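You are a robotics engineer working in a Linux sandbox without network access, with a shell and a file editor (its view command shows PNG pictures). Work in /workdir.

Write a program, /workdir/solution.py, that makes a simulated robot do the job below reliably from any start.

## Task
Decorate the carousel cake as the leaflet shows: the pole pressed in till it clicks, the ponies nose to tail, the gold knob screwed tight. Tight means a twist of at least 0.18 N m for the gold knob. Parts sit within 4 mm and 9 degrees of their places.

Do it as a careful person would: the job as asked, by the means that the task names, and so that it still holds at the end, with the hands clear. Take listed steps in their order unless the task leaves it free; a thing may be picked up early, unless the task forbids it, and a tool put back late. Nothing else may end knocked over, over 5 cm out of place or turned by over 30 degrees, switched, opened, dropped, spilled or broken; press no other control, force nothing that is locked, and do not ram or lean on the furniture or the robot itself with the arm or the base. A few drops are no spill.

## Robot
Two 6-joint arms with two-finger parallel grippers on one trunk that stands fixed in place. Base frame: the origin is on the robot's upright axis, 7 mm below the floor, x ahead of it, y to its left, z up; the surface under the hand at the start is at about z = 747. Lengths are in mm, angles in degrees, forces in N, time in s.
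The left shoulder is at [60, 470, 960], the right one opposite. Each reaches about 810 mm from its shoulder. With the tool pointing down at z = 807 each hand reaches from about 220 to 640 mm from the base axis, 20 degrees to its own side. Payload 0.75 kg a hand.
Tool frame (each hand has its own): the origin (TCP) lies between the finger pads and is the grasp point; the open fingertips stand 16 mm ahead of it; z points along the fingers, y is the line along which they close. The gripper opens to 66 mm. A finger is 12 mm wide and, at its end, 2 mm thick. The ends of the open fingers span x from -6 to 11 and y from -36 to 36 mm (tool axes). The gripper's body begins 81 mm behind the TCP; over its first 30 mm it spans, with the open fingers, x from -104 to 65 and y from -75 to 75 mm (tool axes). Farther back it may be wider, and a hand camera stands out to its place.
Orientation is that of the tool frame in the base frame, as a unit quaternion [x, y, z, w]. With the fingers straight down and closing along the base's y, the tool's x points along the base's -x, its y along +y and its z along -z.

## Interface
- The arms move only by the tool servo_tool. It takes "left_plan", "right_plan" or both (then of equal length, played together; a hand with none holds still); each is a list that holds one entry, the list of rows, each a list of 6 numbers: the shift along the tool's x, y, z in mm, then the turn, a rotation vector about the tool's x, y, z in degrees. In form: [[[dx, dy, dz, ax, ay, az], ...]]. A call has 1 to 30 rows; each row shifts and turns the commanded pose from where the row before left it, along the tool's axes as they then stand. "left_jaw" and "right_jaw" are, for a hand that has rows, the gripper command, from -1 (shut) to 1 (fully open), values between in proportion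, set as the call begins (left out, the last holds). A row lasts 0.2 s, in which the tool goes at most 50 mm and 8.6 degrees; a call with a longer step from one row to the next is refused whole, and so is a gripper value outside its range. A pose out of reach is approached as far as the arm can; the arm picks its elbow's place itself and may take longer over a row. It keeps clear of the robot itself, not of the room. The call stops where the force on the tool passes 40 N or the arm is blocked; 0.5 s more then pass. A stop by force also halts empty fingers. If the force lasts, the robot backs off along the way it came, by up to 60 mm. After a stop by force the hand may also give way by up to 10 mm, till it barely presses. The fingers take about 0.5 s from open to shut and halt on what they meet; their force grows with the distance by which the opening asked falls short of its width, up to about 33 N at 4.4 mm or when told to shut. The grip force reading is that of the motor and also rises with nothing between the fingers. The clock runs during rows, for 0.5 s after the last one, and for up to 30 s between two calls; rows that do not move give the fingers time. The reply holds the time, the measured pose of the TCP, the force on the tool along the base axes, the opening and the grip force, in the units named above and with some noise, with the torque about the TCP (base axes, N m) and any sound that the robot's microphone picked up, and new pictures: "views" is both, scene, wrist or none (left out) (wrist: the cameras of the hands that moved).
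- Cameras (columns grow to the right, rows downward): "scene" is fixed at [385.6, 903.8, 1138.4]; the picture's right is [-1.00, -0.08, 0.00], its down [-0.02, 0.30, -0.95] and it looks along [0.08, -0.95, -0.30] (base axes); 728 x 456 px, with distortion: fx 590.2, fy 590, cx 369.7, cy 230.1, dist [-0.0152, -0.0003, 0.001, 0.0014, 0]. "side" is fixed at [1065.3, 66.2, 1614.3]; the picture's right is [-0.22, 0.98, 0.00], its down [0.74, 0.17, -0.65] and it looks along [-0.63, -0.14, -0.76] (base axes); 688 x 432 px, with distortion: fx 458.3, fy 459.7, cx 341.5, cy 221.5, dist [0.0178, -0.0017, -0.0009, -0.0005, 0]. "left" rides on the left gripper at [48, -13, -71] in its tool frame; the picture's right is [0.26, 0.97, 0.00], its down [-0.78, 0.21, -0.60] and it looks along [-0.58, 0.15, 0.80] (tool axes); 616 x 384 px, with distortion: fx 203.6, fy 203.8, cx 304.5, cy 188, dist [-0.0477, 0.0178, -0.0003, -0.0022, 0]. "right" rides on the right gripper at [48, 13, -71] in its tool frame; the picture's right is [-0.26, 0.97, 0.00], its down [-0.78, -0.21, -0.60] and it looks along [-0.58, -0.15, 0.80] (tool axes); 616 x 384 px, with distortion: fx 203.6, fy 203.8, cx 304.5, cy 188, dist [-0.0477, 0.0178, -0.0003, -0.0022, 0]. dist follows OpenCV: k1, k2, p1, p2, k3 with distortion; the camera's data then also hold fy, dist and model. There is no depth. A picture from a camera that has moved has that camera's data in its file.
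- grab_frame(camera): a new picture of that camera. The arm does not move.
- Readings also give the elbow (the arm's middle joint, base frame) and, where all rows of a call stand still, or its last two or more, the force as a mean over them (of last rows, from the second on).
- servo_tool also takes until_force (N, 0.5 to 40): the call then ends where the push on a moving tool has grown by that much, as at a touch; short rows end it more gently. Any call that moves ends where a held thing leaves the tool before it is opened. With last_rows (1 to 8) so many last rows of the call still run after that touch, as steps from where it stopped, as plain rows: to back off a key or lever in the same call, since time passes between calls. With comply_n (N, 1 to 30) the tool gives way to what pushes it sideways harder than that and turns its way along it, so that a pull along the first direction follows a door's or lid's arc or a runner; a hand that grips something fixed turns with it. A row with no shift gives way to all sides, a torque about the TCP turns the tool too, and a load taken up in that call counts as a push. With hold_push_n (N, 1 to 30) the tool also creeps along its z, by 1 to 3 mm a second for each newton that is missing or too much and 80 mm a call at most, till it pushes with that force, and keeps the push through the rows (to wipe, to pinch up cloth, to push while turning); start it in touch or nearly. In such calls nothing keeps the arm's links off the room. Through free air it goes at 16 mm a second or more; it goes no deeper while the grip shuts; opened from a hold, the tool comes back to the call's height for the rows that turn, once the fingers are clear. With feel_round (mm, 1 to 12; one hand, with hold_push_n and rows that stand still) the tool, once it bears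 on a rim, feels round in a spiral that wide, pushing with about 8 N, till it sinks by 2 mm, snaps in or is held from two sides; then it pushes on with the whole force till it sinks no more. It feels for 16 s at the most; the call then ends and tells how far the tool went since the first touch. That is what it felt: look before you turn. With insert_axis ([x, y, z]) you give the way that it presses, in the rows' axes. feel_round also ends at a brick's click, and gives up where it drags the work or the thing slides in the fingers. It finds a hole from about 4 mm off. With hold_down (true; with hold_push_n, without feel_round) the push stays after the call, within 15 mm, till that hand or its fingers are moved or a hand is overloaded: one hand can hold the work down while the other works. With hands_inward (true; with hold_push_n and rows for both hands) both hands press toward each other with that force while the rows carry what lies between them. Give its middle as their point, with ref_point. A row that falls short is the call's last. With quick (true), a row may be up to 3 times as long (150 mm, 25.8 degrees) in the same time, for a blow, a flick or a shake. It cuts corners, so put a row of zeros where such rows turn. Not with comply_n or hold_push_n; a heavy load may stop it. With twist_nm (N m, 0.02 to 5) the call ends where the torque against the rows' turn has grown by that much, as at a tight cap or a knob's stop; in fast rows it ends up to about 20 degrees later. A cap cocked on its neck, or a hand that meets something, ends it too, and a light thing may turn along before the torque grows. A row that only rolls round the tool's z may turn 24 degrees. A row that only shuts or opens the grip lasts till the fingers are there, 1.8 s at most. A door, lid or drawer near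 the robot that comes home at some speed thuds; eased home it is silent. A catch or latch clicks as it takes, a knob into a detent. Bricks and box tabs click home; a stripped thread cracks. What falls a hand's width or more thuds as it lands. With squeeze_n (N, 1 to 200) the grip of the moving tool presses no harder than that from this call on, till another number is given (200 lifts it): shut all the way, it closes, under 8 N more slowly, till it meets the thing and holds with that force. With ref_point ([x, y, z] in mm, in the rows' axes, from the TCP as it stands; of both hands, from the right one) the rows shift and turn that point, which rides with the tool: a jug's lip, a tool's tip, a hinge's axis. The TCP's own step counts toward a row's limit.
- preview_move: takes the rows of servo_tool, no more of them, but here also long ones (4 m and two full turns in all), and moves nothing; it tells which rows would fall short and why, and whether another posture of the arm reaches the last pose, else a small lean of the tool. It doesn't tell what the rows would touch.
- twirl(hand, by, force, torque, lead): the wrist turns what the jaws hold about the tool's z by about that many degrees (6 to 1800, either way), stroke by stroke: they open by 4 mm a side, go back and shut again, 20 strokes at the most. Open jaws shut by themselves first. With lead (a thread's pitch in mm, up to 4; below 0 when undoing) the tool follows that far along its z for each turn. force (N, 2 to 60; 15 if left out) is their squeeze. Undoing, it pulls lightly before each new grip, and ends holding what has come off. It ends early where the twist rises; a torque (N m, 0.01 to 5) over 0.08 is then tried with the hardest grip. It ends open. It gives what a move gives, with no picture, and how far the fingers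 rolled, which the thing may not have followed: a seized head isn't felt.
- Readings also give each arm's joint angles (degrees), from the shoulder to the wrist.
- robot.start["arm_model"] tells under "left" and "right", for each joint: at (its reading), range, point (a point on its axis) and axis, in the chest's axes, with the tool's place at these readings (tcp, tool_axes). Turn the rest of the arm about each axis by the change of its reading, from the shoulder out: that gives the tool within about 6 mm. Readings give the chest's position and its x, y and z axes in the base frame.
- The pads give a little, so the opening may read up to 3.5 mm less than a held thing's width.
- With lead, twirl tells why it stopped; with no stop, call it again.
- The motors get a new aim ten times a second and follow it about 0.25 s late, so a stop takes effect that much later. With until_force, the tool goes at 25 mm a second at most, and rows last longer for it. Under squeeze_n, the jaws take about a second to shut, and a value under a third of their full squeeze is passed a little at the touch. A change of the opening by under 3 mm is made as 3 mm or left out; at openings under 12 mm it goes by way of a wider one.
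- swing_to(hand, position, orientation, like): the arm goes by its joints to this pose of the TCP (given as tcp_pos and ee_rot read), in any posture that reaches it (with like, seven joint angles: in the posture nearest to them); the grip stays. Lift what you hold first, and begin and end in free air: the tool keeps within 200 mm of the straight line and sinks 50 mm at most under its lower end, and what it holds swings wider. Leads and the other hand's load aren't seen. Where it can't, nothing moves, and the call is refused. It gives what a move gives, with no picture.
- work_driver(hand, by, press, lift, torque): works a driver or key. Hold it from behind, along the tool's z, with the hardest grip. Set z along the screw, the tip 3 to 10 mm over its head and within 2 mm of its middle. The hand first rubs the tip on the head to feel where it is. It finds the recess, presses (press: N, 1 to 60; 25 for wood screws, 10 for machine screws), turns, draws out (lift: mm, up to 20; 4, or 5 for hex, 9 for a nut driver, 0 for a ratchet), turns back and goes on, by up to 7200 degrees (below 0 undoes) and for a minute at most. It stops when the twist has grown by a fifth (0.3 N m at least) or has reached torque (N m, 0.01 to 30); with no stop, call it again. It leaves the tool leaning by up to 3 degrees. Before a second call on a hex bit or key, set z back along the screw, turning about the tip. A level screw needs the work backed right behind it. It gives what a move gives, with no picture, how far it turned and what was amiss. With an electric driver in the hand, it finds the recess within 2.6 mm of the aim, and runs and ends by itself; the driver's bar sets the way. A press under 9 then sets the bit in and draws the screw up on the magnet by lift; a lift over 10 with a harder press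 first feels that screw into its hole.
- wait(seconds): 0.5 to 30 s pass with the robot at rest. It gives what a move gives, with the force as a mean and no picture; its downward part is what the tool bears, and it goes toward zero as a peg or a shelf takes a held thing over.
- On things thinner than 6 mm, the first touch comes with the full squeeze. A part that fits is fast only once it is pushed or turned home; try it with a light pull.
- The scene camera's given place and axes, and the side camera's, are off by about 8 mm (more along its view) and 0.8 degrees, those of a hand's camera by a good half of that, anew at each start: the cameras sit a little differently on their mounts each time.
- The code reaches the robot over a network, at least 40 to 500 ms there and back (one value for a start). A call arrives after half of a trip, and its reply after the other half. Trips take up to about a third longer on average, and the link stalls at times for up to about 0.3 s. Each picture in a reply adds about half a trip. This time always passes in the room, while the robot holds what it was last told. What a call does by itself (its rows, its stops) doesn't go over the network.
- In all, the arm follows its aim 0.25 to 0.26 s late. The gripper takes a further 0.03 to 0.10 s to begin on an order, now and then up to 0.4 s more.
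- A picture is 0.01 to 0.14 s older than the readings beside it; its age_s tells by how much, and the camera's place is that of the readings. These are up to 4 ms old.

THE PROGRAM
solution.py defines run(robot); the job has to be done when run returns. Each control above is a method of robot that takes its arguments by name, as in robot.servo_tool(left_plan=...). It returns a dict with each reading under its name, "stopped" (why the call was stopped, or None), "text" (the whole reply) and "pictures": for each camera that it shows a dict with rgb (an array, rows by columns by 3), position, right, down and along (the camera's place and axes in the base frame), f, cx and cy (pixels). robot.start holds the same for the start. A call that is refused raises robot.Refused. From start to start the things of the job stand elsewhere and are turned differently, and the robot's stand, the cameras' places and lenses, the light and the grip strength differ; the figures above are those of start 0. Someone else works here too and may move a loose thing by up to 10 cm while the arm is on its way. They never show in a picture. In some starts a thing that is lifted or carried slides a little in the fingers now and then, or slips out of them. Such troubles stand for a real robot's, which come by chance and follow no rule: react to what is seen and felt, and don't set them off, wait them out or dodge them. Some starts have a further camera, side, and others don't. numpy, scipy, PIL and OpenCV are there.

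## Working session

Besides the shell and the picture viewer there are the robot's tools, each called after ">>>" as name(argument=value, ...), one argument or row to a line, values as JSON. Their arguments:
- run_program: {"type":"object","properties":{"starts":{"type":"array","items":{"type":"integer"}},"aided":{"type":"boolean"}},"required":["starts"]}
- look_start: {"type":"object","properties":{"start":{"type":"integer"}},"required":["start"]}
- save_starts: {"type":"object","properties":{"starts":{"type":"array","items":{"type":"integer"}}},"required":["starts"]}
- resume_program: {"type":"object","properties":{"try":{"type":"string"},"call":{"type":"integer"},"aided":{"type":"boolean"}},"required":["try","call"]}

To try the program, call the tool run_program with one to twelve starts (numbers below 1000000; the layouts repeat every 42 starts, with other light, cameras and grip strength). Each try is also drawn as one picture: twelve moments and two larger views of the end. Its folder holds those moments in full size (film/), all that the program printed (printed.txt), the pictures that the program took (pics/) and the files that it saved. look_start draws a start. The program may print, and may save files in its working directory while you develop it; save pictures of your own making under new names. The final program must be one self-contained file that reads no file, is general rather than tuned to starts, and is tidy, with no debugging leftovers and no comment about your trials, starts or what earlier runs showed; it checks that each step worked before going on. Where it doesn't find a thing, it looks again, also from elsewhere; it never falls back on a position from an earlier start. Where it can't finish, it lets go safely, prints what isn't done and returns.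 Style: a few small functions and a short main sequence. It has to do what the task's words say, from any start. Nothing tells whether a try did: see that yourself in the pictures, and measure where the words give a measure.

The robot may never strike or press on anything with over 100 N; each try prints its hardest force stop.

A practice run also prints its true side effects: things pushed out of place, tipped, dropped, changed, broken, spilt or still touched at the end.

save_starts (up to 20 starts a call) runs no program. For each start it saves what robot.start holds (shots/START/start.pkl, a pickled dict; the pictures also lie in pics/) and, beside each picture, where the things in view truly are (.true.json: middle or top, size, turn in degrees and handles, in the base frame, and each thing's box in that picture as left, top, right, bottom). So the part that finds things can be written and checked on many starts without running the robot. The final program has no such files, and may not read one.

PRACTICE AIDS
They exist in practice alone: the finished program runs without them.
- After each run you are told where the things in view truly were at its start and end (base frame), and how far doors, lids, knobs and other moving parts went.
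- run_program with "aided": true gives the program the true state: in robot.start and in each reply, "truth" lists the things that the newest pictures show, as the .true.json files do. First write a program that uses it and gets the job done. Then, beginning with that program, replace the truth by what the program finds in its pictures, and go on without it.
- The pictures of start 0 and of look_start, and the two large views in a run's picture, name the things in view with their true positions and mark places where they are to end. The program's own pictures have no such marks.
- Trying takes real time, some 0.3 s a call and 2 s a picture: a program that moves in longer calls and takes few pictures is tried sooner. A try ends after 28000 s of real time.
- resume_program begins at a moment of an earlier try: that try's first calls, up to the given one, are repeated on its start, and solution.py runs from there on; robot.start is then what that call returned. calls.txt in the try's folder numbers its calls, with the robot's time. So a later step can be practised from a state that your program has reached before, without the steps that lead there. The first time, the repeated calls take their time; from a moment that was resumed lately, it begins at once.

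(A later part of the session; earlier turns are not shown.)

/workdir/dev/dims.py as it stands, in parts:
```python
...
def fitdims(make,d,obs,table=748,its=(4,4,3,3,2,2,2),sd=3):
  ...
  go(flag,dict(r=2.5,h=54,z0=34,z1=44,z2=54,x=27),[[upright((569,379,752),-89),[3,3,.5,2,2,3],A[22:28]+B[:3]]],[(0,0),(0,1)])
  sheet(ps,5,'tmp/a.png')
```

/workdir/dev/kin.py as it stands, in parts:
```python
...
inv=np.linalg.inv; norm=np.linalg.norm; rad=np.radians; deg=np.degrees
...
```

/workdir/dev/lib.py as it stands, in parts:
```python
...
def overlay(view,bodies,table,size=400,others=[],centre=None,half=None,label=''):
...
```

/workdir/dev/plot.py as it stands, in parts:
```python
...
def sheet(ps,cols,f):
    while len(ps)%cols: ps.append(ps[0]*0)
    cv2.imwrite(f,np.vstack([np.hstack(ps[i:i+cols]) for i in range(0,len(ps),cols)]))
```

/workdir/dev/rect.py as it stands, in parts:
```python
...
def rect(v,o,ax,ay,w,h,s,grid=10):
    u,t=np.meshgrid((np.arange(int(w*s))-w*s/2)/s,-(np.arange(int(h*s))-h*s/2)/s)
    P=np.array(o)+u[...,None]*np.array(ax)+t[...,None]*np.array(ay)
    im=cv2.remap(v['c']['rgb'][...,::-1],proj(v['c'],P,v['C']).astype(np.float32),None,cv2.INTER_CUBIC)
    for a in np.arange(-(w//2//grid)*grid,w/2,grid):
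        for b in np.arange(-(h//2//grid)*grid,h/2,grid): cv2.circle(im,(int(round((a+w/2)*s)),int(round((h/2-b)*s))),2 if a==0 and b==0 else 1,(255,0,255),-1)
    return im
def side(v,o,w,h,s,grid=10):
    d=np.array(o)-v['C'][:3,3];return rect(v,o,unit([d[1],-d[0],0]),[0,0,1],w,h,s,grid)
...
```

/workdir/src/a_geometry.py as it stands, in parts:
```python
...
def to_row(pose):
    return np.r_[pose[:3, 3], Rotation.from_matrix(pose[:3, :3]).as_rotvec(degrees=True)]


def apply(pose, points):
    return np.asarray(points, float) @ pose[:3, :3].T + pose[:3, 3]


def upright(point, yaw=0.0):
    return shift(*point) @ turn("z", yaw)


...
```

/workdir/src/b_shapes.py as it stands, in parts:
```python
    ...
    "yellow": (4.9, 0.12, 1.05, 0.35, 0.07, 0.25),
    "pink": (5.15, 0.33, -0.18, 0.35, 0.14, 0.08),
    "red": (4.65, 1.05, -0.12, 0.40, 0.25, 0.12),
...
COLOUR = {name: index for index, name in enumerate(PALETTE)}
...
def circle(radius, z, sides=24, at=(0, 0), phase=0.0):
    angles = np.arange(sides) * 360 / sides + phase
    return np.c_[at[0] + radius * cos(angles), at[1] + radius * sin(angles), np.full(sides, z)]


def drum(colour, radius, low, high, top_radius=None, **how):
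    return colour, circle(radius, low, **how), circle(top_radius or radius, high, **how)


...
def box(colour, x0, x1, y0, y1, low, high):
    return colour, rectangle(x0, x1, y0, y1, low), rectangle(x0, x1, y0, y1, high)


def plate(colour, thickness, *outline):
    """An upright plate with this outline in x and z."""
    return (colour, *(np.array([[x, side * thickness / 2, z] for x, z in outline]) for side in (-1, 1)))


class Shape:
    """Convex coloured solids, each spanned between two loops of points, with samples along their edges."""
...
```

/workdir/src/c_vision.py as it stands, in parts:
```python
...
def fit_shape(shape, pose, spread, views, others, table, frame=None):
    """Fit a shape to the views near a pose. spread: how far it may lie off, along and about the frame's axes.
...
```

```bash
cd /workdir && cat dev/kin.py dev/e4.py lay.py mont.py dev/rect.py
```

```text
import numpy as np, pickle, os, sys, time
import cv2
from scipy.spatial.transform import Rotation as Ro
np.set_printoptions(precision=2,suppress=True,linewidth=170)
SIDE={'left':1,'right':-1}
def rot(v): return Ro.from_rotvec(v).as_matrix()
def rvec(R): return Ro.from_matrix(R).as_rotvec()
def Rz(a): c,s=np.cos(a),np.sin(a); return np.array([[c,-s,0],[s,c,0],[0,0,1.]])
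def Ry(a): c,s=np.cos(a),np.sin(a); return np.array([[c,0,s],[0,1.,0],[-s,0,c]])
def Rx(a): c,s=np.cos(a),np.sin(a); return np.array([[1.,0,0],[0,c,-s],[0,s,c]])
def T(R=None,p=(0,0,0)):
    M=np.eye(4)
    if R is not None: M[:3,:3]=R
    M[:3,3]=p; return M
inv=np.linalg.inv; norm=np.linalg.norm; rad=np.radians; deg=np.degrees
def unit(v): v=np.asarray(v,float); return v/norm(v)
def shoulder(h): return np.array([60,470.*SIDE[h],960])
def joints(r,h):
    q=rad(np.array(r[h+'_joint angles']))[[0,1,3,4,5,6]]; q[[0,3,5]]*=-SIDE[h]; return q
def fk(h,q):
    M=T(Rz(q[0])@Ry(q[1]),shoulder(h))@T(Ry(q[2])@Rz(q[3]),(59.5,0,300))@T(Ry(q[4])@Rz(q[5]),(0,0,300))
    return M@T(None,(0,0,199.8))
def ik(h,M):
    w=M[:3,3]-199.8*M[:3,2]-shoulder(h)
    q1=np.arctan2(w[1],w[0]); d=norm(w); L=np.hypot(59.5,300); off=np.arctan2(59.5,300)
    c=(d*d-L*L-9e4)/(600*L)
    if abs(c)>1: return None
    b=np.arccos(c)
    q2=np.arctan2(np.hypot(w[0],w[1]),w[2])-np.arctan2(300*np.sin(b),L+300*c)-off
    q3=b+off
    W=(Rz(q1)@Ry(q2+q3)).T@M[:3,:3]
    return np.array([q1,q2,q3,np.arctan2(W[1,2],W[0,2]),np.arccos(np.clip(W[2,2],-1,1)),np.arctan2(W[2,1],-W[2,0])])
def pose(r,h): return T(Ro.from_quat(r[h+'_ee_rot']).as_matrix(),r[h+'_tcp_pos'])
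def campose(c): return T(Ro.from_matrix(np.array([c['right'],c['down'],c['along']]).T).as_matrix(),c['position'])
def tool(az,tilt,roll=0.):
    "fingers point down, leaning by tilt toward azimuth az (deg)"
    return Rz(rad(az))@Ry(np.pi-rad(tilt))@Rz(rad(roll))
def rows_between(A,B,mm=30,dg=7):
    rv=rvec(A[:3,:3].T@B[:3,:3]); d=B[:3,3]-A[:3,3]
    n=int(max(norm(d)/mm,deg(norm(rv))/dg))+1
    return [list(map(float,np.r_[(A[:3,:3]@rot(rv*i/n)).T@d/n,deg(rv)/n])) for i in range(n)]
def Kmat(c): return np.array([[c['f'],0,c['cx']],[0,c.get('fy',c['f']),c['cy']],[0,0,1.]])
def rays(c,px,C=None):
    C=campose(c) if C is None else C
    n=cv2.undistortPointsIter(np.array(px,float).reshape(-1,1,2),Kmat(c),np.array(c['dist'],float),None,None,(3,30,1e-9))[:,0]
    d=np.c_[n,np.ones(len(n))]@C[:3,:3].T
    return d/norm(d,axis=1)[:,None]
def onplane(c,px,z,C=None):
    C=campose(c) if C is None else C
    d=rays(c,px,C); return C[:3,3]+d*((z-C[2,3])/d[:,2])[:,None]
def proj(c,P,C=None):
    C=campose(c) if C is None else C
    Q=(np.asarray(P,float)-C[:3,3])@C[:3,:3]
    x,y=Q[...,0]/Q[...,2],Q[...,1]/Q[...,2]; k1,k2,p1,p2,k3=c['dist']; r2=x*x+y*y; g=1+r2*(k1+r2*(k2+r2*k3))
    return np.stack([c['f']*(x*g+2*p1*x*y+p2*(r2+2*x*x))+c['cx'],c['fy']*(y*g+p1*(r2+2*y*y)+2*p2*x*y)+c['cy']],-1)
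def okq(q):
    if q is None: return False
    q=deg(q); return -60<q[1]<66 and 25<q[2]<160 and abs(q[3])<120 and 20<q[4]<120 and abs(q[5])<168
sys.path.insert(0,'/workdir')
def run(robot):
    from dev.cal import cam,se3
    V0,_,x=pickle.load(open('/workdir/runs/006_start0/cal.pkl','rb'))
    X={'left':V0[0]['X'],'right':V0[-1]['X']};Y={'left':x[:14],'right':x[14:28]}
    s=robot.start; cur={h:ik(h,pose(s,h)) for h in SIDE}; last=[s]; V=[]
    def dq(h,q): y=Y[h];a=np.sin(q[1]+q[2]);return rad(y[6:12]+[0,y[12]*(np.sin(q[1]+.2)+.6*a-1.2),y[13]*(a-1),0,0,0])
    def true(h): q=ik(h,pose(last[0],h)); return fk(h,q+dq(h,q))
    def goq(h,qs,**kw):
        rows=[]
        for q in qs: rows+=rows_between(fk(h,cur[h]),fk(h,q),45,8);cur[h]=q
        while rows:
            r=robot.servo_tool(**{h+'_plan':[rows[:30]]},**kw);rows=rows[30:];last[0]=r
            if any('reach' in k for k in r) or r['stopped']: print('TROUBLE',r['text'])
    def go(h,M,lin=False):
        q=ik(h,M);q=q-dq(h,q)
        if not okq(q): print('bad q',deg(q))
        goq(h,[q] if lin else np.linspace(cur[h],q,int(deg(abs(q-cur[h]).max())/4)+2)[1:])
    def settle(h,M):
        for i in range(12):
            e=M[:3,3]-true(h)[:3,3]
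            if norm(e*[1,1,.4])<.6: break
            goq(h,[ik(h,T(None,e*.9)@fk(h,cur[h]))])
        print('settled',i,e)
    def jaw(h,w,**kw):
        last[0]=r=robot.servo_tool(**{h+'_plan':[[[0]*6]*2],h+'_jaw':w/33-1},**kw);print('jaw',w,r[h+'_grip_width'],r[h+'_grip_force'],r['t'],[k for k in r if 'sound' in k or 'heard' in k])
    def snap(h):
        last[0]=robot.wait(seconds=.5)
        r=robot.grab_frame(camera=h);c=r['pictures'][h];v=dict(h=h,c=c,X=X[h],q=ik(h,campose(c)@inv(X[h])),tools={k:true(k) for k in SIDE},r=last[0]);v['C']=cam(x,v);V.append(v)
        if len(V)==1: print(r.keys())
    def look(h,at,az,el,dist,lift=18):
        d=lambda e:np.array([np.cos(rad(az))*np.cos(rad(e)),np.sin(rad(az))*np.cos(rad(e)),-np.sin(rad(e))])
        a=d(el-lift);rt=np.array([-np.sin(rad(az)),np.cos(rad(az)),0])
        go(h,T(np.array([rt,np.cross(a,rt),a]).T,np.array(at)-dist*d(el))@inv(X[h]))
    L,R='left','right';z=748
    look(R,(380,40,990),90,15,220,15)
    for az in (0,-45,-90,-180):
        go(L,T(tool(az,0),(380,40,920)));snap(R)
    jaw(L,0);go(L,T(tool(0,0),(380,40,920)));snap(L);go(L,T(tool(-90,0),(380,40,920)));snap(R);jaw(L,40)
    def pick(h,p,az,tilt,up):
        M=T(tool(az,tilt),p);go(h,T(None,(0,0,up))@M);go(h,T(None,(0,0,30))@M,True);snap(h);go(h,M,True);settle(h,M);snap(h);jaw(h,0);go(h,T(None,(0,0,up))@M,True);return M
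    def put(h,M,up):
        go(h,T(None,(0,0,up))@M);go(h,T(None,(0,0,34))@M,True);settle(h,T(None,(0,0,34))@M);go(h,M,True);jaw(h,40);go(h,T(None,(0,0,up))@M,True)
    look(R,(420,20,990),60,10,150,15)
    go(L,T(tool(-45,10),(380,200,1040)))
    for p,az,up,zs in [((499.5,383.5,z+165),-10,100,(1100,1000)),((683,340,z+26),-15,260,(1000,1060)),((545,255,z+22),-40,260,(1010,1070))]:
        M=pick(L,p,az,30,up)
        for zz in zs: go(L,T(tool(-45,30),(420,20+40*(p[0]==545),zz)));snap(R)
        snap(L);put(L,M,up)
    pickle.dump(V,open('views.pkl','wb'))
import pickle,json,glob,numpy as np
def things(i):
    seen={}
    for f in glob.glob(f'shots/{i}/pics/*.true.json'):
        for t in json.load(open(f))['things']:
            seen[(t['name'],tuple(t.get('centre',t.get('top'))))]=t
    return list(seen.values())
if __name__=='__main__':
  for i in range(30):
    s=pickle.load(open(f'shots/{i}/start.pkl','rb'))
    L=np.array(s['arm_model']['left']['point'][1][:2]);R=np.array(s['arm_model']['right']['point'][1][:2])
    T=things(i)
    d=lambda t:(int(np.linalg.norm(t['centre'][:2]-L)),int(np.linalg.norm(t['centre'][:2]-R)))
    g=lambda n:[t for t in T if n in t['name']]
    c=g('cake')[0]
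    print(i,L,R,'z',c['foot_top_z'][0],'cake',c['centre'][:2],c['yaw'],d(c),'deck',[d(t) for t in g('deck')],'can',[d(t) for t in g('canopy')],'flag',[d(t) for t in g('flag')],'bar',[d(t) for t in g('barrel')],'pony',max(min(d(t)) for t in g('pony')),g('pony')[0]['yaw'],'mer',[min(d(t)) for t in g('mer')],list(s['pictures']).count('side'))
import sys
from PIL import Image,ImageDraw
# mont.py out cols scale [rot] [crop=l,t,r,b] files...
a=sys.argv[1:];out,cols,sc=a[0],int(a[1]),float(a[2]);a=a[3:]
rot=False;crop=None
if a[0]=='rot':rot=True;a=a[1:]
if a[0].startswith('crop='):crop=tuple(map(int,a[0][5:].split(',')));a=a[1:]
ims=[]
for f in a:
    im=Image.open(f).convert('RGB')
    if crop:im=im.crop(crop)
    if rot:im=im.rotate(180)
    im=im.resize((int(im.width*sc),int(im.height*sc)),Image.LANCZOS)
    ImageDraw.Draw(im).text((3,3),f.split('/')[-1],fill=(255,0,255));ims.append(im)
W=max(i.width for i in ims);H=max(i.height for i in ims)
o=Image.new('RGB',(W*cols,H*((len(ims)+cols-1)//cols)))
for k,im in enumerate(ims):o.paste(im,(k%cols*W,k//cols*H))
o.save(out)
from dev.cal import *
def rect(v,o,ax,ay,w,h,s,grid=10):
    u,t=np.meshgrid((np.arange(int(w*s))-w*s/2)/s,-(np.arange(int(h*s))-h*s/2)/s)
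    P=np.array(o)+u[...,None]*np.array(ax)+t[...,None]*np.array(ay)
    im=cv2.remap(v['c']['rgb'][...,::-1],proj(v['c'],P,v['C']).astype(np.float32),None,cv2.INTER_CUBIC)
    for a in np.arange(-(w//2//grid)*grid,w/2,grid):
        for b in np.arange(-(h//2//grid)*grid,h/2,grid): cv2.circle(im,(int(round((a+w/2)*s)),int(round((h/2-b)*s))),2 if a==0 and b==0 else 1,(255,0,255),-1)
    return im
def side(v,o,w,h,s,grid=10):
    d=np.array(o)-v['C'][:3,3];return rect(v,o,unit([d[1],-d[0],0]),[0,0,1],w,h,s,grid)
def top(v,o,w,h,s,grid=10): return rect(v,o,[0,-1,0],[1,0,0],w,h,s,grid)
```

View /workdir/start0/pics/000_side.png

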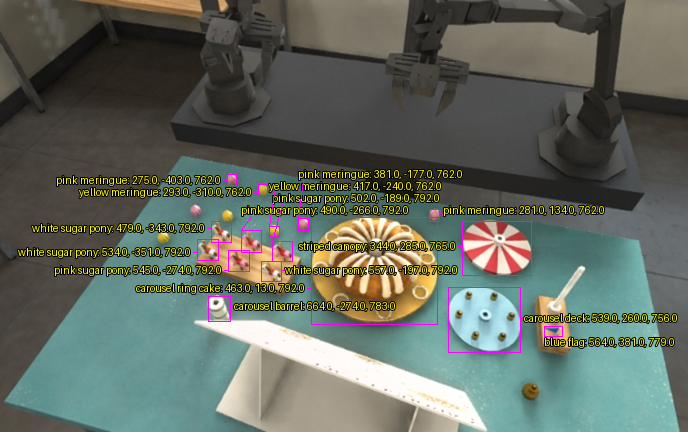

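View /workdir/start0/pics/000_scene.png

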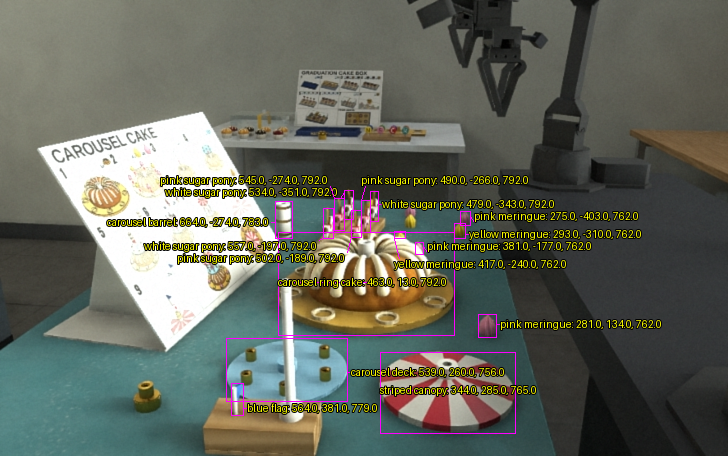

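```bash
cd /workdir && ls runs/006_start0 runs/006_start0/pics | head -80; cat dev/sfm.py | head -60; cat start0/pics/000_side.json; ls start0/pics shots/0/pics; cat shots/0/pics/*side.true.json
```

```text
runs/006_start0:
cal.pkl
calls.txt
film
film.png
log.pkl
pics
printed.txt
sfm.pkl
solution.py

runs/006_start0/pics:
000_left.json
000_left.png
000_right.json
000_right.png
000_scene.json
000_scene.png
000_side.json
000_side.png
001_left.json
001_left.png
002_left.json
002_left.png
004_left.json
004_left.png
005_left.json
005_left.png
006_left.json
006_left.png
008_left.json
008_left.png
009_left.json
009_left.png
010_left.json
010_left.png
012_left.json
012_left.png
013_left.json
013_left.png
014_left.json
014_left.png
016_left.json
016_left.png
017_left.json
017_left.png
018_left.json
018_left.png
020_left.json
020_left.png
021_left.json
021_left.png
023_left.json
023_left.png
024_left.json
024_left.png
026_left.json
026_left.png
027_left.json
027_left.png
028_left.json
028_left.png
030_left.json
030_left.png
031_left.json
031_left.png
032_left.json
032_left.png
034_left.json
034_left.png
035_left.json
035_left.png
037_left.json
037_left.png
038_left.json
038_left.png
039_left.json
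039_left.png
041_left.json
041_left.png
from dev.kin import *
import scipy.sparse as sp, scipy.sparse.linalg as spl
from scipy.sparse.csgraph import connected_components
def load(run):
    s,log=pickle.load(open(run+'/log.pkl','rb'))
    V=[dict(h=h,cmd=M,r=r,c=r['pictures'][h]) for h,M,r in log if h in r['pictures']]
    return s,V
def masks(V):
    out={}
    for h in SIDE:
        g=np.array([v['c']['rgb'].astype(float) for v in V if v['h']==h])
        if not len(g): continue
        sat=g.max(3)-g.min(3)
        m=(np.percentile(sat,85,axis=0)<10)&(np.percentile(g.max(3),85,axis=0)<125)
        m=cv2.morphologyEx(m.astype(np.uint8),cv2.MORPH_OPEN,np.ones((3,3)))
        out[h]=1-cv2.dilate(m,np.ones((11,11)))
    return out
def tracks(V):
    M=masks(V); sift=cv2.SIFT_create(3000,contrastThreshold=0.012,enable_precise_upscale=True)
    F=[]
    for v in V:
        g=cv2.cvtColor(v['c']['rgb'],cv2.COLOR_RGB2GRAY)
        k,d=sift.detectAndCompute(g,M[v['h']]); d=np.sqrt(d/d.sum(1)[:,None])
        F.append((np.array([p.pt for p in k]),d,np.array([p.size for p in k])))
    off=np.cumsum([0]+[len(f[0]) for f in F]); E=[]
    for i in range(len(V)):
        for j in range(i):
            S=F[i][1]@F[j][1].T; b=S.argmax(1); s=np.sort(S,1)[:,-2:]
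            a=np.where((np.sqrt(2-2*s[:,1]+1e-5)<0.78*np.sqrt(2-2*s[:,0]))&(S.argmax(0)[b]==np.arange(len(b))))[0]
            if len(a)<15: continue
            n1=rays(V[i]['c'],F[i][0][a],np.eye(4)); n2=rays(V[j]['c'],F[j][0][b[a]],np.eye(4))
            _,m=cv2.findEssentialMat(n1[:,:2]/n1[:,2:],n2[:,:2]/n2[:,2:],np.eye(3),cv2.RANSAC,0.999,0.9/203)
            if m is None or m.sum()<15: continue
            a=a[m.ravel()>0]; E+=list(zip(a+off[i],b[a]+off[j]))
    E=np.array(E); n,lab=connected_components(sp.coo_matrix((np.ones(len(E)),E.T),shape=(off[-1],)*2),directed=False)
    img=np.repeat(np.arange(len(V)),np.diff(off)); px=np.concatenate([f[0] for f in F]); sz=np.concatenate([f[2] for f in F])
    cnt=np.bincount(lab); keep=(cnt[lab]>=3)&(sz<12)
    u,t=np.unique(lab[keep],return_inverse=True)
    return img[keep],t,px[keep]
def ba(V,img,t,px,iters=40):
    C0=np.array([campose(v['c']) for v in V]); C=C0.copy(); c=dict(V[0]['c']); n=t.max()+1; m=len(V)
    d=np.einsum('nij,nj->ni',C[img,:3,:3],rays(c,px,np.eye(4)))
    A=np.zeros((n,3,3));b=np.zeros((n,3));Pm=np.eye(3)-d[:,:,None]*d[:,None]
    np.add.at(A,t,Pm+1e-4*np.eye(3));np.add.at(b,t,np.einsum('nij,nj->ni',Pm,C[img,:3,3])+1e-4*(C[img,:3,3]+500*d)); P=np.linalg.solve(A,b[...,None])[...,0]
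    kk=np.zeros(5)
    def res(C,P,kk):
        Q=np.einsum('nji,nj->ni',C[img,:3,:3],P[t]-C[img,:3,3]); Q[:,2]=np.maximum(Q[:,2],0.3*norm(Q,axis=1))
        cc=dict(c,f=c['f']+kk[0],fy=c['fy']+kk[0],cx=c['cx']+kk[1],cy=c['cy']+kk[2],dist=c['dist']+np.r_[kk[3:]*0.01,0,0,0])
        return proj(cc,Q,np.eye(4))-px
    N=len(t)
    for it in range(iters):
        r=res(C,P,kk); e=norm(r,axis=1); sg=max(0.4,20*0.8**it); w=1/np.sqrt(1+(e/sg)**2)/sg
        cols=[];vals=[]
        for k in range(3):
            D=C.copy();D[:,k,3]+=1e-3;J=(res(D,P,kk)-r)/1e-3; cols+=[img*6+k,6*m+5+3*t+k];vals+=[J,-J]
            D=C.copy();D[:,:3,:3]=rot(np.eye(3)[k]*1e-6)@D[:,:3,:3];cols.append(img*6+3+k);vals.append((res(D,P,kk)-r)/1e-6)
        for k in range(5): cols.append(np.full(N,6*m+k));vals.append((res(C,P,kk+np.eye(5)[k]*1e-4)-r)/1e-4)
        J=sp.coo_matrix(((np.array(vals)*w[:,None]).ravel(),(np.tile(np.arange(2*N),len(cols)),np.repeat(np.array(cols).ravel(),2))),shape=(2*N,6*m+5+3*n)).tocsr()
        pw=np.r_[np.tile([1/30.]*3+[1/0.2]*3,m),[1e3 if it<25 else 0.3]*5,np.zeros(3*n)]**2
        pr=np.r_[np.concatenate([np.r_[a[:3,3]-b[:3,3],rvec(a[:3,:3]@b[:3,:3].T)] for a,b in zip(C,C0)]),kk,np.zeros(3*n)]
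{"position": [1065.3, 66.2, 1614.3], "right": [-0.219, 0.9757, 0.0], "down": [0.7421, 0.1666, -0.6493], "along": [-0.6335, -0.1422, -0.7606], "f": 458.3, "cx": 341.5, "cy": 221.5, "fy": 459.7, "dist": [0.0178, -0.0017, -0.0009, -0.0005, 0], "model": "radial", "age_s": 0.036}shots/0/pics:
000_left.json
000_left.png
000_left.true.json
000_right.json
000_right.png
000_right.true.json
000_scene.json
000_scene.png
000_scene.true.json
000_side.json
000_side.png
000_side.true.json

start0/pics:
000_left.json
000_left.png
000_right.json
000_right.png
000_scene.json
000_scene.png
000_side.json
000_side.png
{"time_s": 0.0, "things": [{"name": "carousel ring cake", "centre": [463.0, 13.0, 792.0], "size": [284.0, 284.0, 90.0], "yaw": -93.0, "tilt": 0, "foot_top_z": [747.0, 837.0], "box": [311, 217, 437, 324]}, {"name": "carousel deck", "centre": [539.0, 260.0, 756.0], "size": [148.0, 148.0, 17.0], "yaw": -80.0, "tilt": 0, "foot_top_z": [747.0, 764.0], "box": [448, 287, 520, 352]}, {"name": "carousel barrel", "centre": [664.0, -274.0, 783.0], "size": [30.0, 30.0, 72.0], "yaw": -166.0, "tilt": 0, "foot_top_z": [747.0, 819.0], "box": [208, 296, 230, 321]}, {"name": "white sugar pony", "centre": [557.0, -197.0, 792.0], "size": [44.0, 12.0, 80.0], "yaw": -98.0, "tilt": 3, "foot_top_z": [751.0, 833.0], "box": [261, 261, 281, 281]}, {"name": "pink sugar pony", "centre": [490.0, -266.0, 792.0], "size": [44.0, 12.0, 80.0], "yaw": -98.0, "tilt": 3, "foot_top_z": [751.0, 833.0], "box": [241, 230, 261, 252]}, {"name": "white sugar pony", "centre": [534.0, -351.0, 792.0], "size": [44.0, 12.0, 80.0], "yaw": -98.0, "tilt": 3, "foot_top_z": [751.0, 833.0], "box": [197, 239, 218, 260]}, {"name": "pink sugar pony", "centre": [545.0, -274.0, 792.0], "size": [44.0, 12.0, 80.0], "yaw": -98.0, "tilt": 3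, "foot_top_z": [751.0, 833.0], "box": [228, 250, 249, 271]}, {"name": "white sugar pony", "centre": [479.0, -343.0, 792.0], "size": [44.0, 12.0, 80.0], "yaw": -98.0, "tilt": 3, "foot_top_z": [751.0, 833.0], "box": [211, 221, 231, 242]}, {"name": "pink sugar pony", "centre": [502.0, -189.0, 792.0], "size": [44.0, 12.0, 80.0], "yaw": -98.0, "tilt": 3, "foot_top_z": [751.0, 833.0], "box": [272, 241, 292, 261]}, {"name": "striped canopy", "centre": [344.0, 285.0, 765.0], "size": [156.0, 156.0, 36.0], "yaw": -89.0, "tilt": 0, "foot_top_z": [747.0, 783.0], "box": [462, 221, 531, 275]}, {"name": "blue flag", "centre": [564.0, 381.0, 779.0], "size": [30.0, 5.0, 54.0], "yaw": -89.0, "tilt": 2, "foot_top_z": [751.0, 806.0], "box": [544, 326, 562, 336]}, {"name": "pink meringue", "centre": [281.0, 134.0, 762.0], "size": [24.0, 24.0, 29.0], "yaw": 30.0, "tilt": 0, "foot_top_z": [747.0, 776.0], "box": [429, 209, 439, 221]}, {"name": "yellow meringue", "centre": [293.0, -310.0, 762.0], "size": [24.0, 24.0, 29.0], "yaw": 137.0, "tilt": 0, "foot_top_z": [747.0, 776.0], "box": [258, 184, 267, 195]}, {"name": "pink meringue", "centre": [275.0, -403.0, 762.0], "size": [24.0, 24.0, 29.0], "yaw": -35.0, "tilt": 0, "foot_top_z": [747.0, 776.0], "box": [227, 174, 236, 185]}, {"name": "yellow meringue", "centre": [417.0, -240.0, 762.0], "size": [24.0, 24.0, 29.0], "yaw": -134.0, "tilt": 0, "foot_top_z": [747.0, 776.0], "box": [269, 226, 279, 236]}, {"name": "pink meringue", "centre": [381.0, -177.0, 762.0], "size": [24.0, 24.0, 29.0], "yaw": -171.0, "tilt": 0, "foot_top_z": [747.0, 776.0], "box": [298, 218, 308, 230]}]}
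```

```bash
cd /workdir && cat dev/plot.py; python - <<'E'
import sys;sys.path.insert(0,'.')
from dev.dims import *
ps=[]
for i in [0,3,8,15,28,31,35,53,54,55,56,57]:
    im=np.ascontiguousarray(A[i].rgb[::-1,::-1,::-1]);cv2.putText(im,str(i),(5,20),0,.7,(0,255,255),2);ps.append(im)
sheet(ps,3,'tmp/a.png')
E
ls runs/004_start2/pics runs/005_start2/pics | head -50
```

```text
import numpy as np,cv2
def panel(series,title,w=560,h=300):
    im=np.full((h,w,3),255,np.uint8);cols=[(0,0,0),(0,0,220),(0,150,0),(220,0,0),(0,160,220),(200,0,200)]
    lo=min(np.min(s) for s in series);hi=max(np.max(s) for s in series)+1e-9
    for s,c in zip(series,cols):
        p=np.c_[np.linspace(5,w-5,len(s)),h-10-(np.array(s)-lo)/(hi-lo)*(h-35)].round().astype(np.int32)
        cv2.polylines(im,[p],False,c,1,cv2.LINE_AA)
        for a in p: cv2.circle(im,tuple(map(int,a)),1,c,-1)
    cv2.putText(im,f'{title} [{lo:.2f},{hi:.2f}]',(5,15),0,0.5,(0,0,0));return im
def sheet(ps,cols,f):
    while len(ps)%cols: ps.append(ps[0]*0)
    cv2.imwrite(f,np.vstack([np.hstack(ps[i:i+cols]) for i in range(0,len(ps),cols)]))
runs/004_start2/pics:
000_left.json
000_left.png
000_right.json
000_right.png
000_scene.json
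000_scene.png
000_side.json
000_side.png
001_left.json
001_left.png
001_scene.json
001_scene.png
002_left.json
002_left.png
002_scene.json
002_scene.png
003_left.json
003_left.png
003_scene.json
003_scene.png

runs/005_start2/pics:
000_left.json
000_left.png
000_right.json
000_right.png
000_scene.json
000_scene.png
000_side.json
000_side.png
001_right.json
001_right.png
002_right.json
002_right.png
004_right.json
004_right.png
005_right.json
005_right.png
006_right.json
006_right.png
008_right.json
008_right.png
009_right.json
009_right.png
010_right.json
010_right.png
012_right.json
012_right.png
013_right.json
```

View /workdir/tmp/a.png

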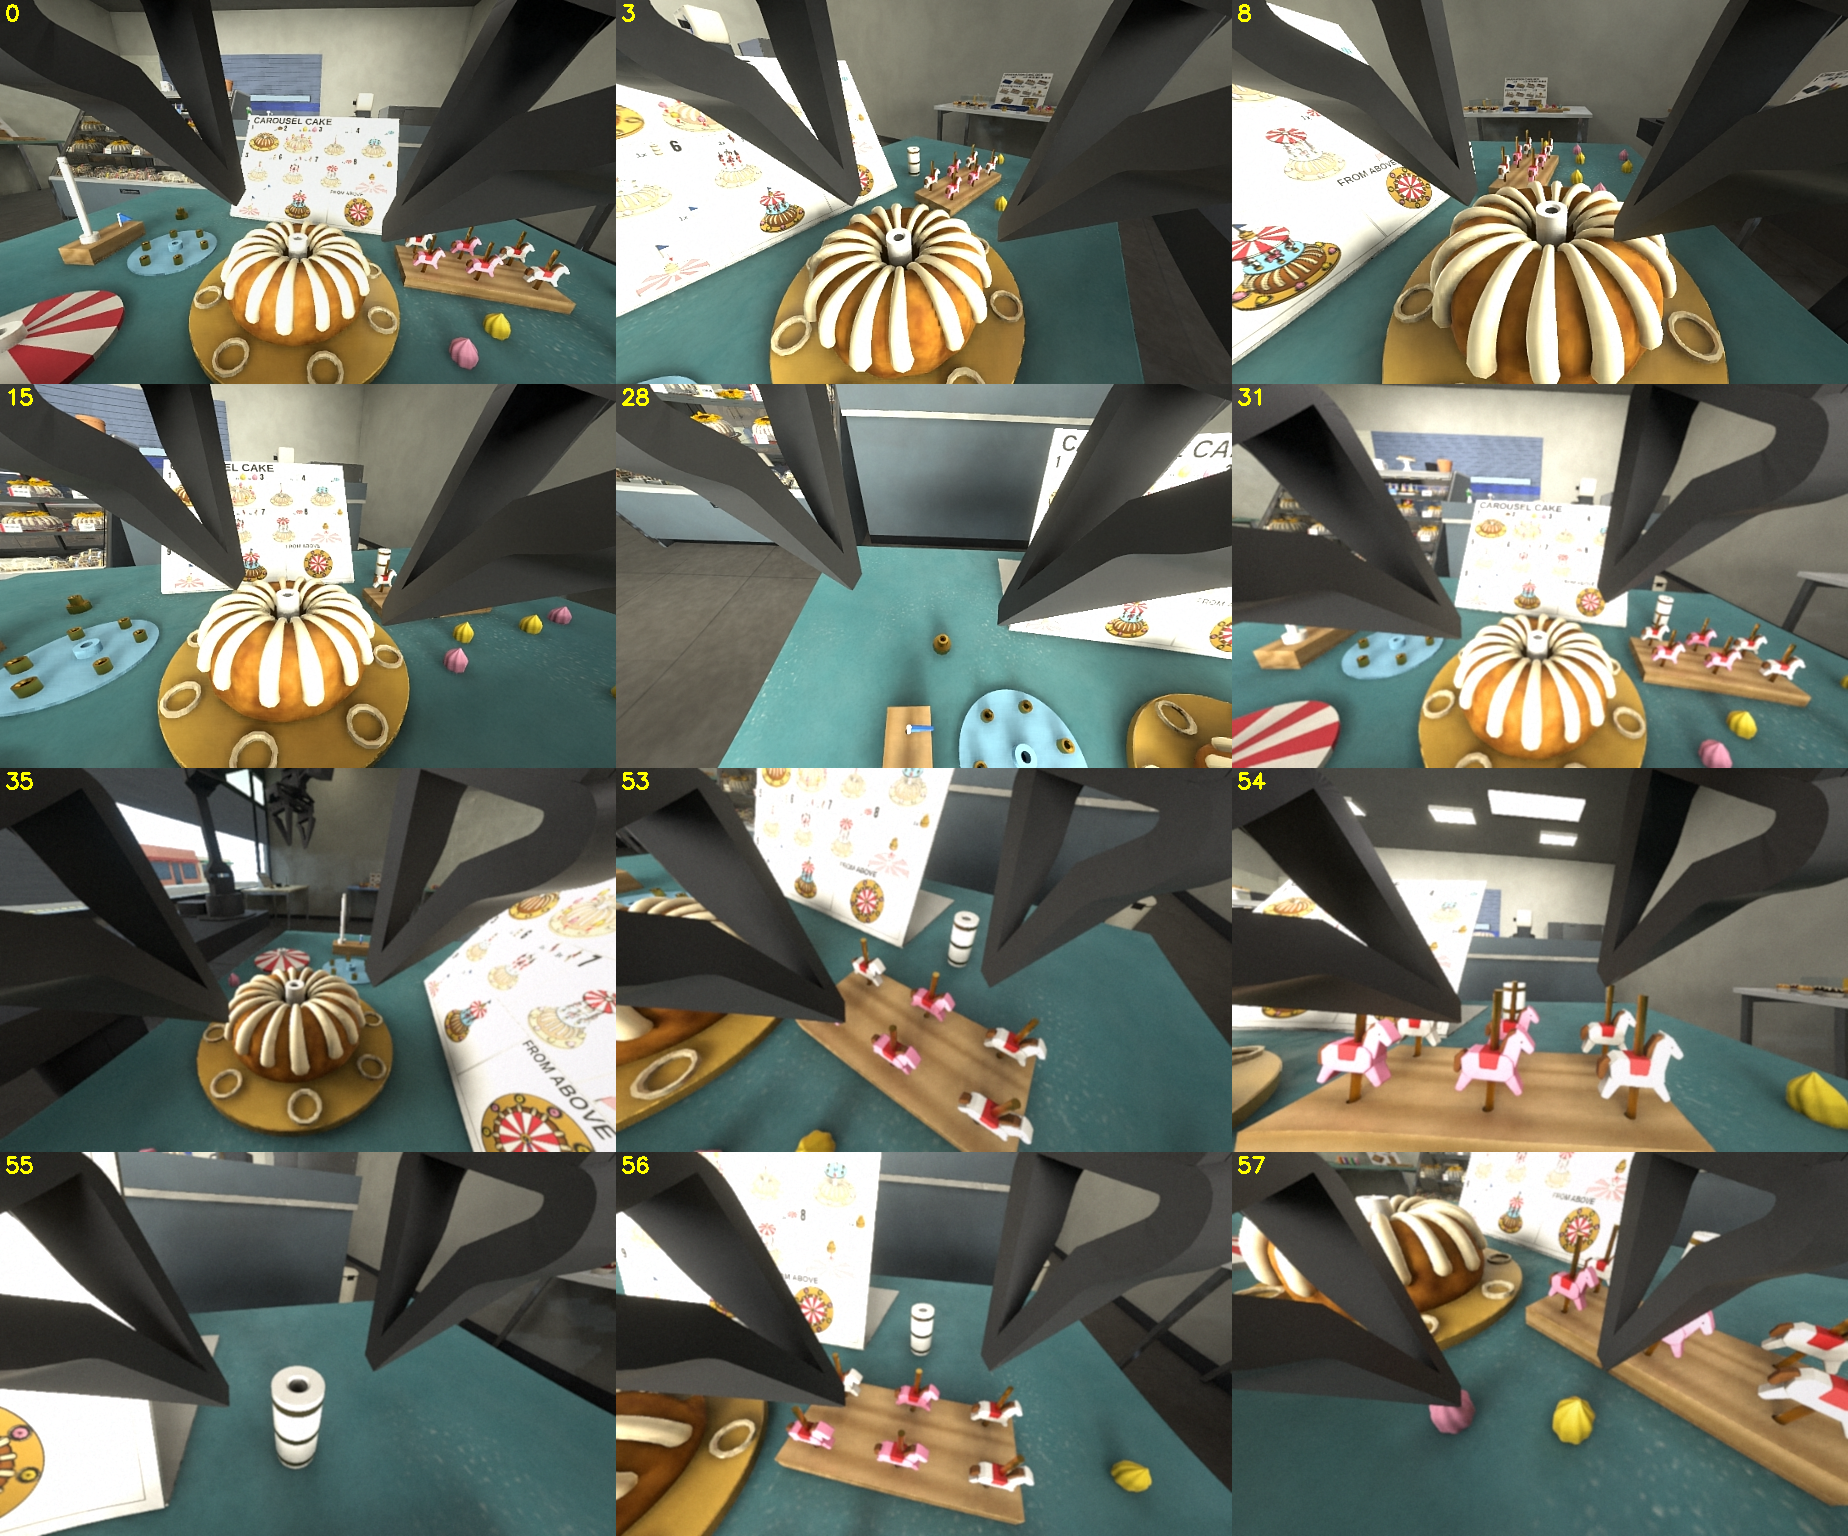

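```bash
cd /workdir && python - <<'E'
import sys;sys.path.insert(0,'.')
from dev.dims import *
import dev.rect as rc
ps=[]
def rod(r,h): return [drum('gold',r,15,26,sides=12),drum('unknown',r,26,46,sides=12),drum('gold',r,46,h,sides=12)]
for p in [(484,-346),(495,-269)]:
    P,s,c=fit_shape(Shape(rod(2.5,80)),upright((*p,752),-98),[3,3,.5,3,3,0],[A[53],A[54],A[56],A[57]],[],748)
    print(to_row(P),s,P[:3,2])
    o=apply(P,[0,-5.5,40])
    ps.append(rc.rect(V0[54],o,P[:3,0],P[:3,2],60,90,10,5))
    ps.append(rc.rect(V0[56],apply(P,[0,0,44]),P[:3,0],P[:3,1],60,90,10,5))
sheet(ps,4,'tmp/a.png')
E
```

```text
[ 489.13 -352.52  751.85    5.54   -6.88  -97.83] 0.2916666666666667 [-0.13  0.02  0.99]
[ 498.52 -267.89  752.24    1.52    4.07  -97.96] 0.2222222222222222 [ 0.02 -0.06  1.  ]
```

View /workdir/tmp/a.png

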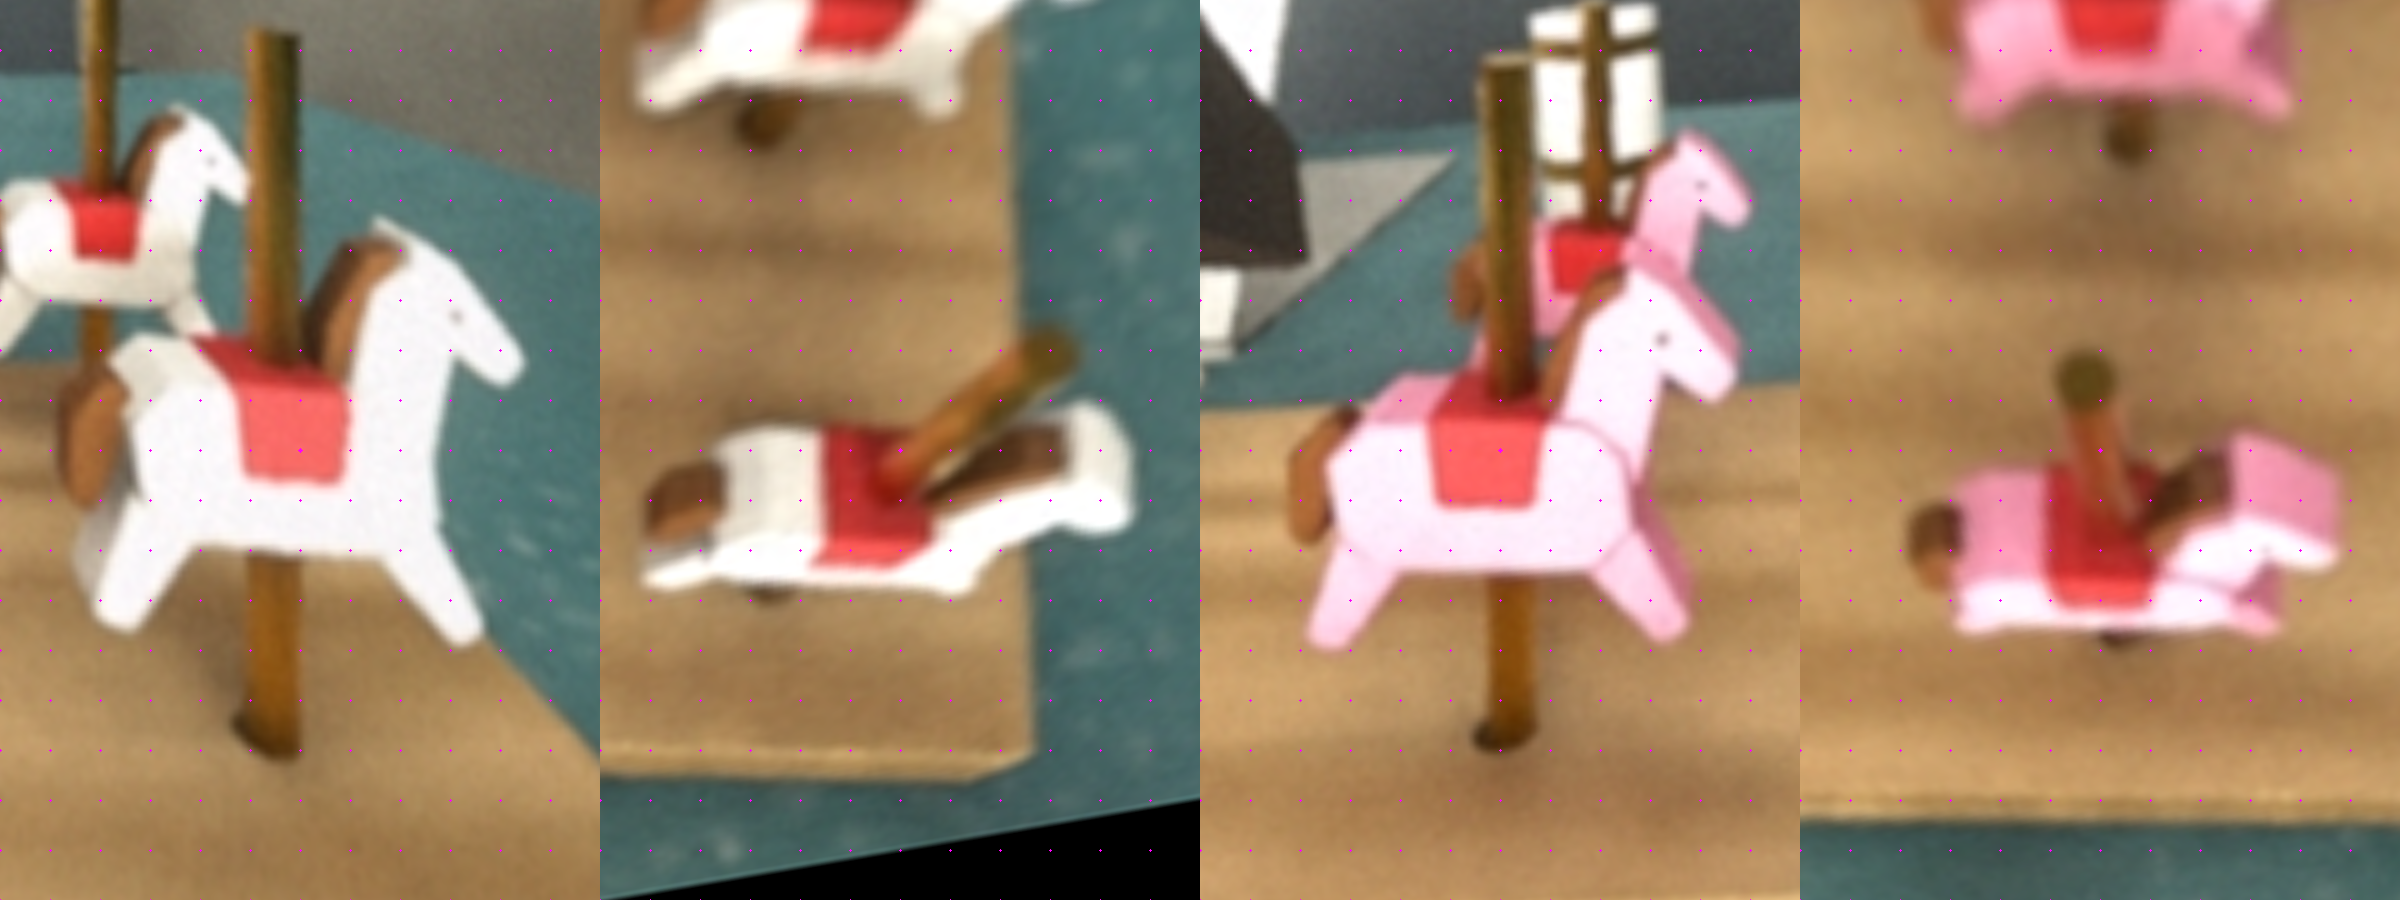

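```bash
cd /workdir && sed -i 's|    "pink": (5.15, 0.33, -0.18, 0.35, 0.14, 0.08),|    "pink": (5.15, 0.33, -0.18, 0.35, 0.14, 0.08),\n    "sugar": (5.35, 0.1, -0.05, 0.30, 0.18, 0.11),\n    "brown": (4.35, 0.45, 0.5, 0.45, 0.15, 0.2),|' src/b_shapes.py && cat > dev/dims2.py <<'E'
import sys;sys.path.insert(0,'.')
from dev.dims import *
import dev.rect as rc
ps=[]
def go(make,d,obs,show,**k):
    S=fitdims(make,d,obs,**k)
    for k,i in show: ps.append(overlay(obs[k][2][i],[(S,obs[k][0])],748,size=500))
def deck(R,t,Rs,sr,sh,hr,hh): return [drum('sky',R,0,t,sides=48),drum('sky',hr,t,hh),drum('hole',5.5,hh,hh+.05)]+[drum('gold',sr,t,sh,at=c,sides=16) for c in circle(Rs,0,6)]
go(deck,dict(R=74,t=4,Rs=53,sr=7.5,sh=17,hr=12,hh=16),[[upright((545,255,748),-80),[2,2,.5,.3,.3,2],A[22:28]+B[16:18]],[B[20].blockers[0][1]@inv(B[17].blockers[0][1])@upright((545,255,748),-80),[2,2,2,3,3,3],B[19:21]]],[(0,1),(0,7),(1,1)])
go(barrel,dict(r=15,h=72,b0=7,b1=36,b2=65,w=2),[[upright((669,-279,748)),[2,2,.3,.3,.3,0],[A[0],A[1],A[31],A[32],A[53],A[55],A[56]]]],[(0,5)])
O=dict(body=[(-17,39),(-13.5,43),(8.5,43),(12.5,39.5),(13,32),(9.5,28.5),(-12,28.5),(-16,32)],hind=[(-16,33),(-10,29),(-16.5,20),(-19.5,21)],fore=[(8,29),(13,32),(18.5,22),(15.5,20)],neck=[(4.5,42),(13,37),(15.5,52),(10,57.5)],head=[(12,57.5),(23,48),(21,44.5),(13,50)],sad=[(-7,43.5),(4,43.5),(3,34.5),(-6,34.5)],tail=[(-17,43),(-21.5,38),(-21,31),(-17.5,33)])
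d={f'{k}{i}{a}':p[j] for k,v in O.items() for i,p in enumerate(v) for j,a in enumerate('xz')};d.update(tb=11,tl=10,tn=8,r=2.5,h=80)
def pony(**d):
    o=lambda k:[(d[f'{k}{i}x'],d[f'{k}{i}z']) for i in range(len(O[k]))]
    return [drum('gold',d['r'],15,d['h'],sides=12),plate('sugar',d['tb'],*o('body')),plate('sugar',d['tl'],*o('hind')),plate('sugar',d['tl'],*o('fore')),plate('sugar',d['tn'],*o('neck')),plate('sugar',d['tn'],*o('head')),plate('red',d['tb']+.8,*o('sad')),plate('brown',5,*o('tail')),box('unknown',-200,200,-200,200,14,15)]
def pony2(**d): return pony(**d)[:-1]
import dev.lib as L
L.COLOUR['table']=0
obs=[[upright((*p,752),-98),[3,3,.3,2,2,2],[A[53],A[54],A[56],A[57],A[31]]] for p in [(485,-348),(496,-270),(507,-193),(540,-356),(551,-279)]]
go(pony2,d,obs,[(0,1),(0,0),(0,3),(1,1),(1,2),(2,1)],sd=1)
for i in (8,15): ps.append(cv2.resize(rc.side(V0[i],(468,8,748+50),250,250,4),(500,500)))
sheet(ps,4,'tmp/a.png')
E
python dev/dims2.py
```

```text
deck {'R': 73.9, 't': 3.9, 'Rs': 53.9, 'sr': 7.1, 'sh': 16.9, 'hr': 12.0, 'hh': 15.6} seen 0.86 bloom -0.13 [array([544.4, 255.5, 748.3,  -0. ,  -0.1, -80.4]), array([ 419.5,   64.3, 1041.7,    0.2,    1.5,  -84.2])]
barrel {'r': 15.0, 'h': 73.4, 'b0': 6.6, 'b1': 36.3, 'b2': 65.8, 'w': 1.3} seen 0.94 bloom -0.06 [array([ 663.9, -280.8,  746.7,    0.1,   -1.3,    0. ])]
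pony2 {'body0x': -16.0, 'body0z': 39.5, 'body1x': -12.4, 'body1z': 43.5, 'body2x': 8.5, 'body2z': 43.1, 'body3x': 12.0, 'body3z': 39.5, 'body4x': 12.6, 'body4z': 31.9, 'body5x': 9.4, 'body5z': 30.0, 'body6x': -12.0, 'body6z': 29.8, 'body7x': -14.8, 'body7z': 32.1, 'hind0x': -15.2, 'hind0z': 32.8, 'hind1x': -9.6, 'hind1z': 28.7, 'hind2x': -15.7, 'hind2z': 21.1, 'hind3x': -18.6, 'hind3z': 22.1, 'fore0x': 8.1, 'fore0z': 29.1, 'fore1x': 13.3, 'fore1z': 32.1, 'fore2x': 17.2, 'fore2z': 23.8, 'fore3x': 15.0, 'fore3z': 22.2, 'neck0x': 4.0, 'neck0z': 42.3, 'neck1x': 12.8, 'neck1z': 37.0, 'neck2x': 16.0, 'neck2z': 51.9, 'neck3x': 12.0, 'neck3z': 56.8, 'head0x': 12.8, 'head0z': 58.3, 'head1x': 21.7, 'head1z': 48.3, 'head2x': 20.2, 'head2z': 45.0, 'head3x': 12.8, 'head3z': 49.8, 'sad0x': -6.7, 'sad0z': 44.0, 'sad1x': 4.4, 'sad1z': 44.0, 'sad2x': 3.3, 'sad2z': 35.9, 'sad3x': -5.5, 'sad3z': 36.1, 'tail0x': -15.7, 'tail0z': 42.4, 'tail1x': -21.2, 'tail1z': 38.9, 'tail2x': -20.8, 'tail2z': 30.7, 'tail3x': -14.9, 'tail3z': 31.5, 'tb': 11.1, 'tl': 8.3, 'tn': 8.1, 'r': 2.4, 'h': 76.6} seen 0.80 bloom -0.13 [array([ 478.5, -345.9,  754.8,    2.6,    3. ,  -99.2]), array([ 491. , -268.7,  755.2,    2.8,    2.6,  -99.3]), array([ 503.6, -191.4,  755.4,    3.2,    2.4,  -99.1]), array([ 534.2, -354.8,  754.8,    2.8,    2.7,  -98.7]), array([ 547. , -277.5,  754.8,    3.3,    2.2,  -99.5])]
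```

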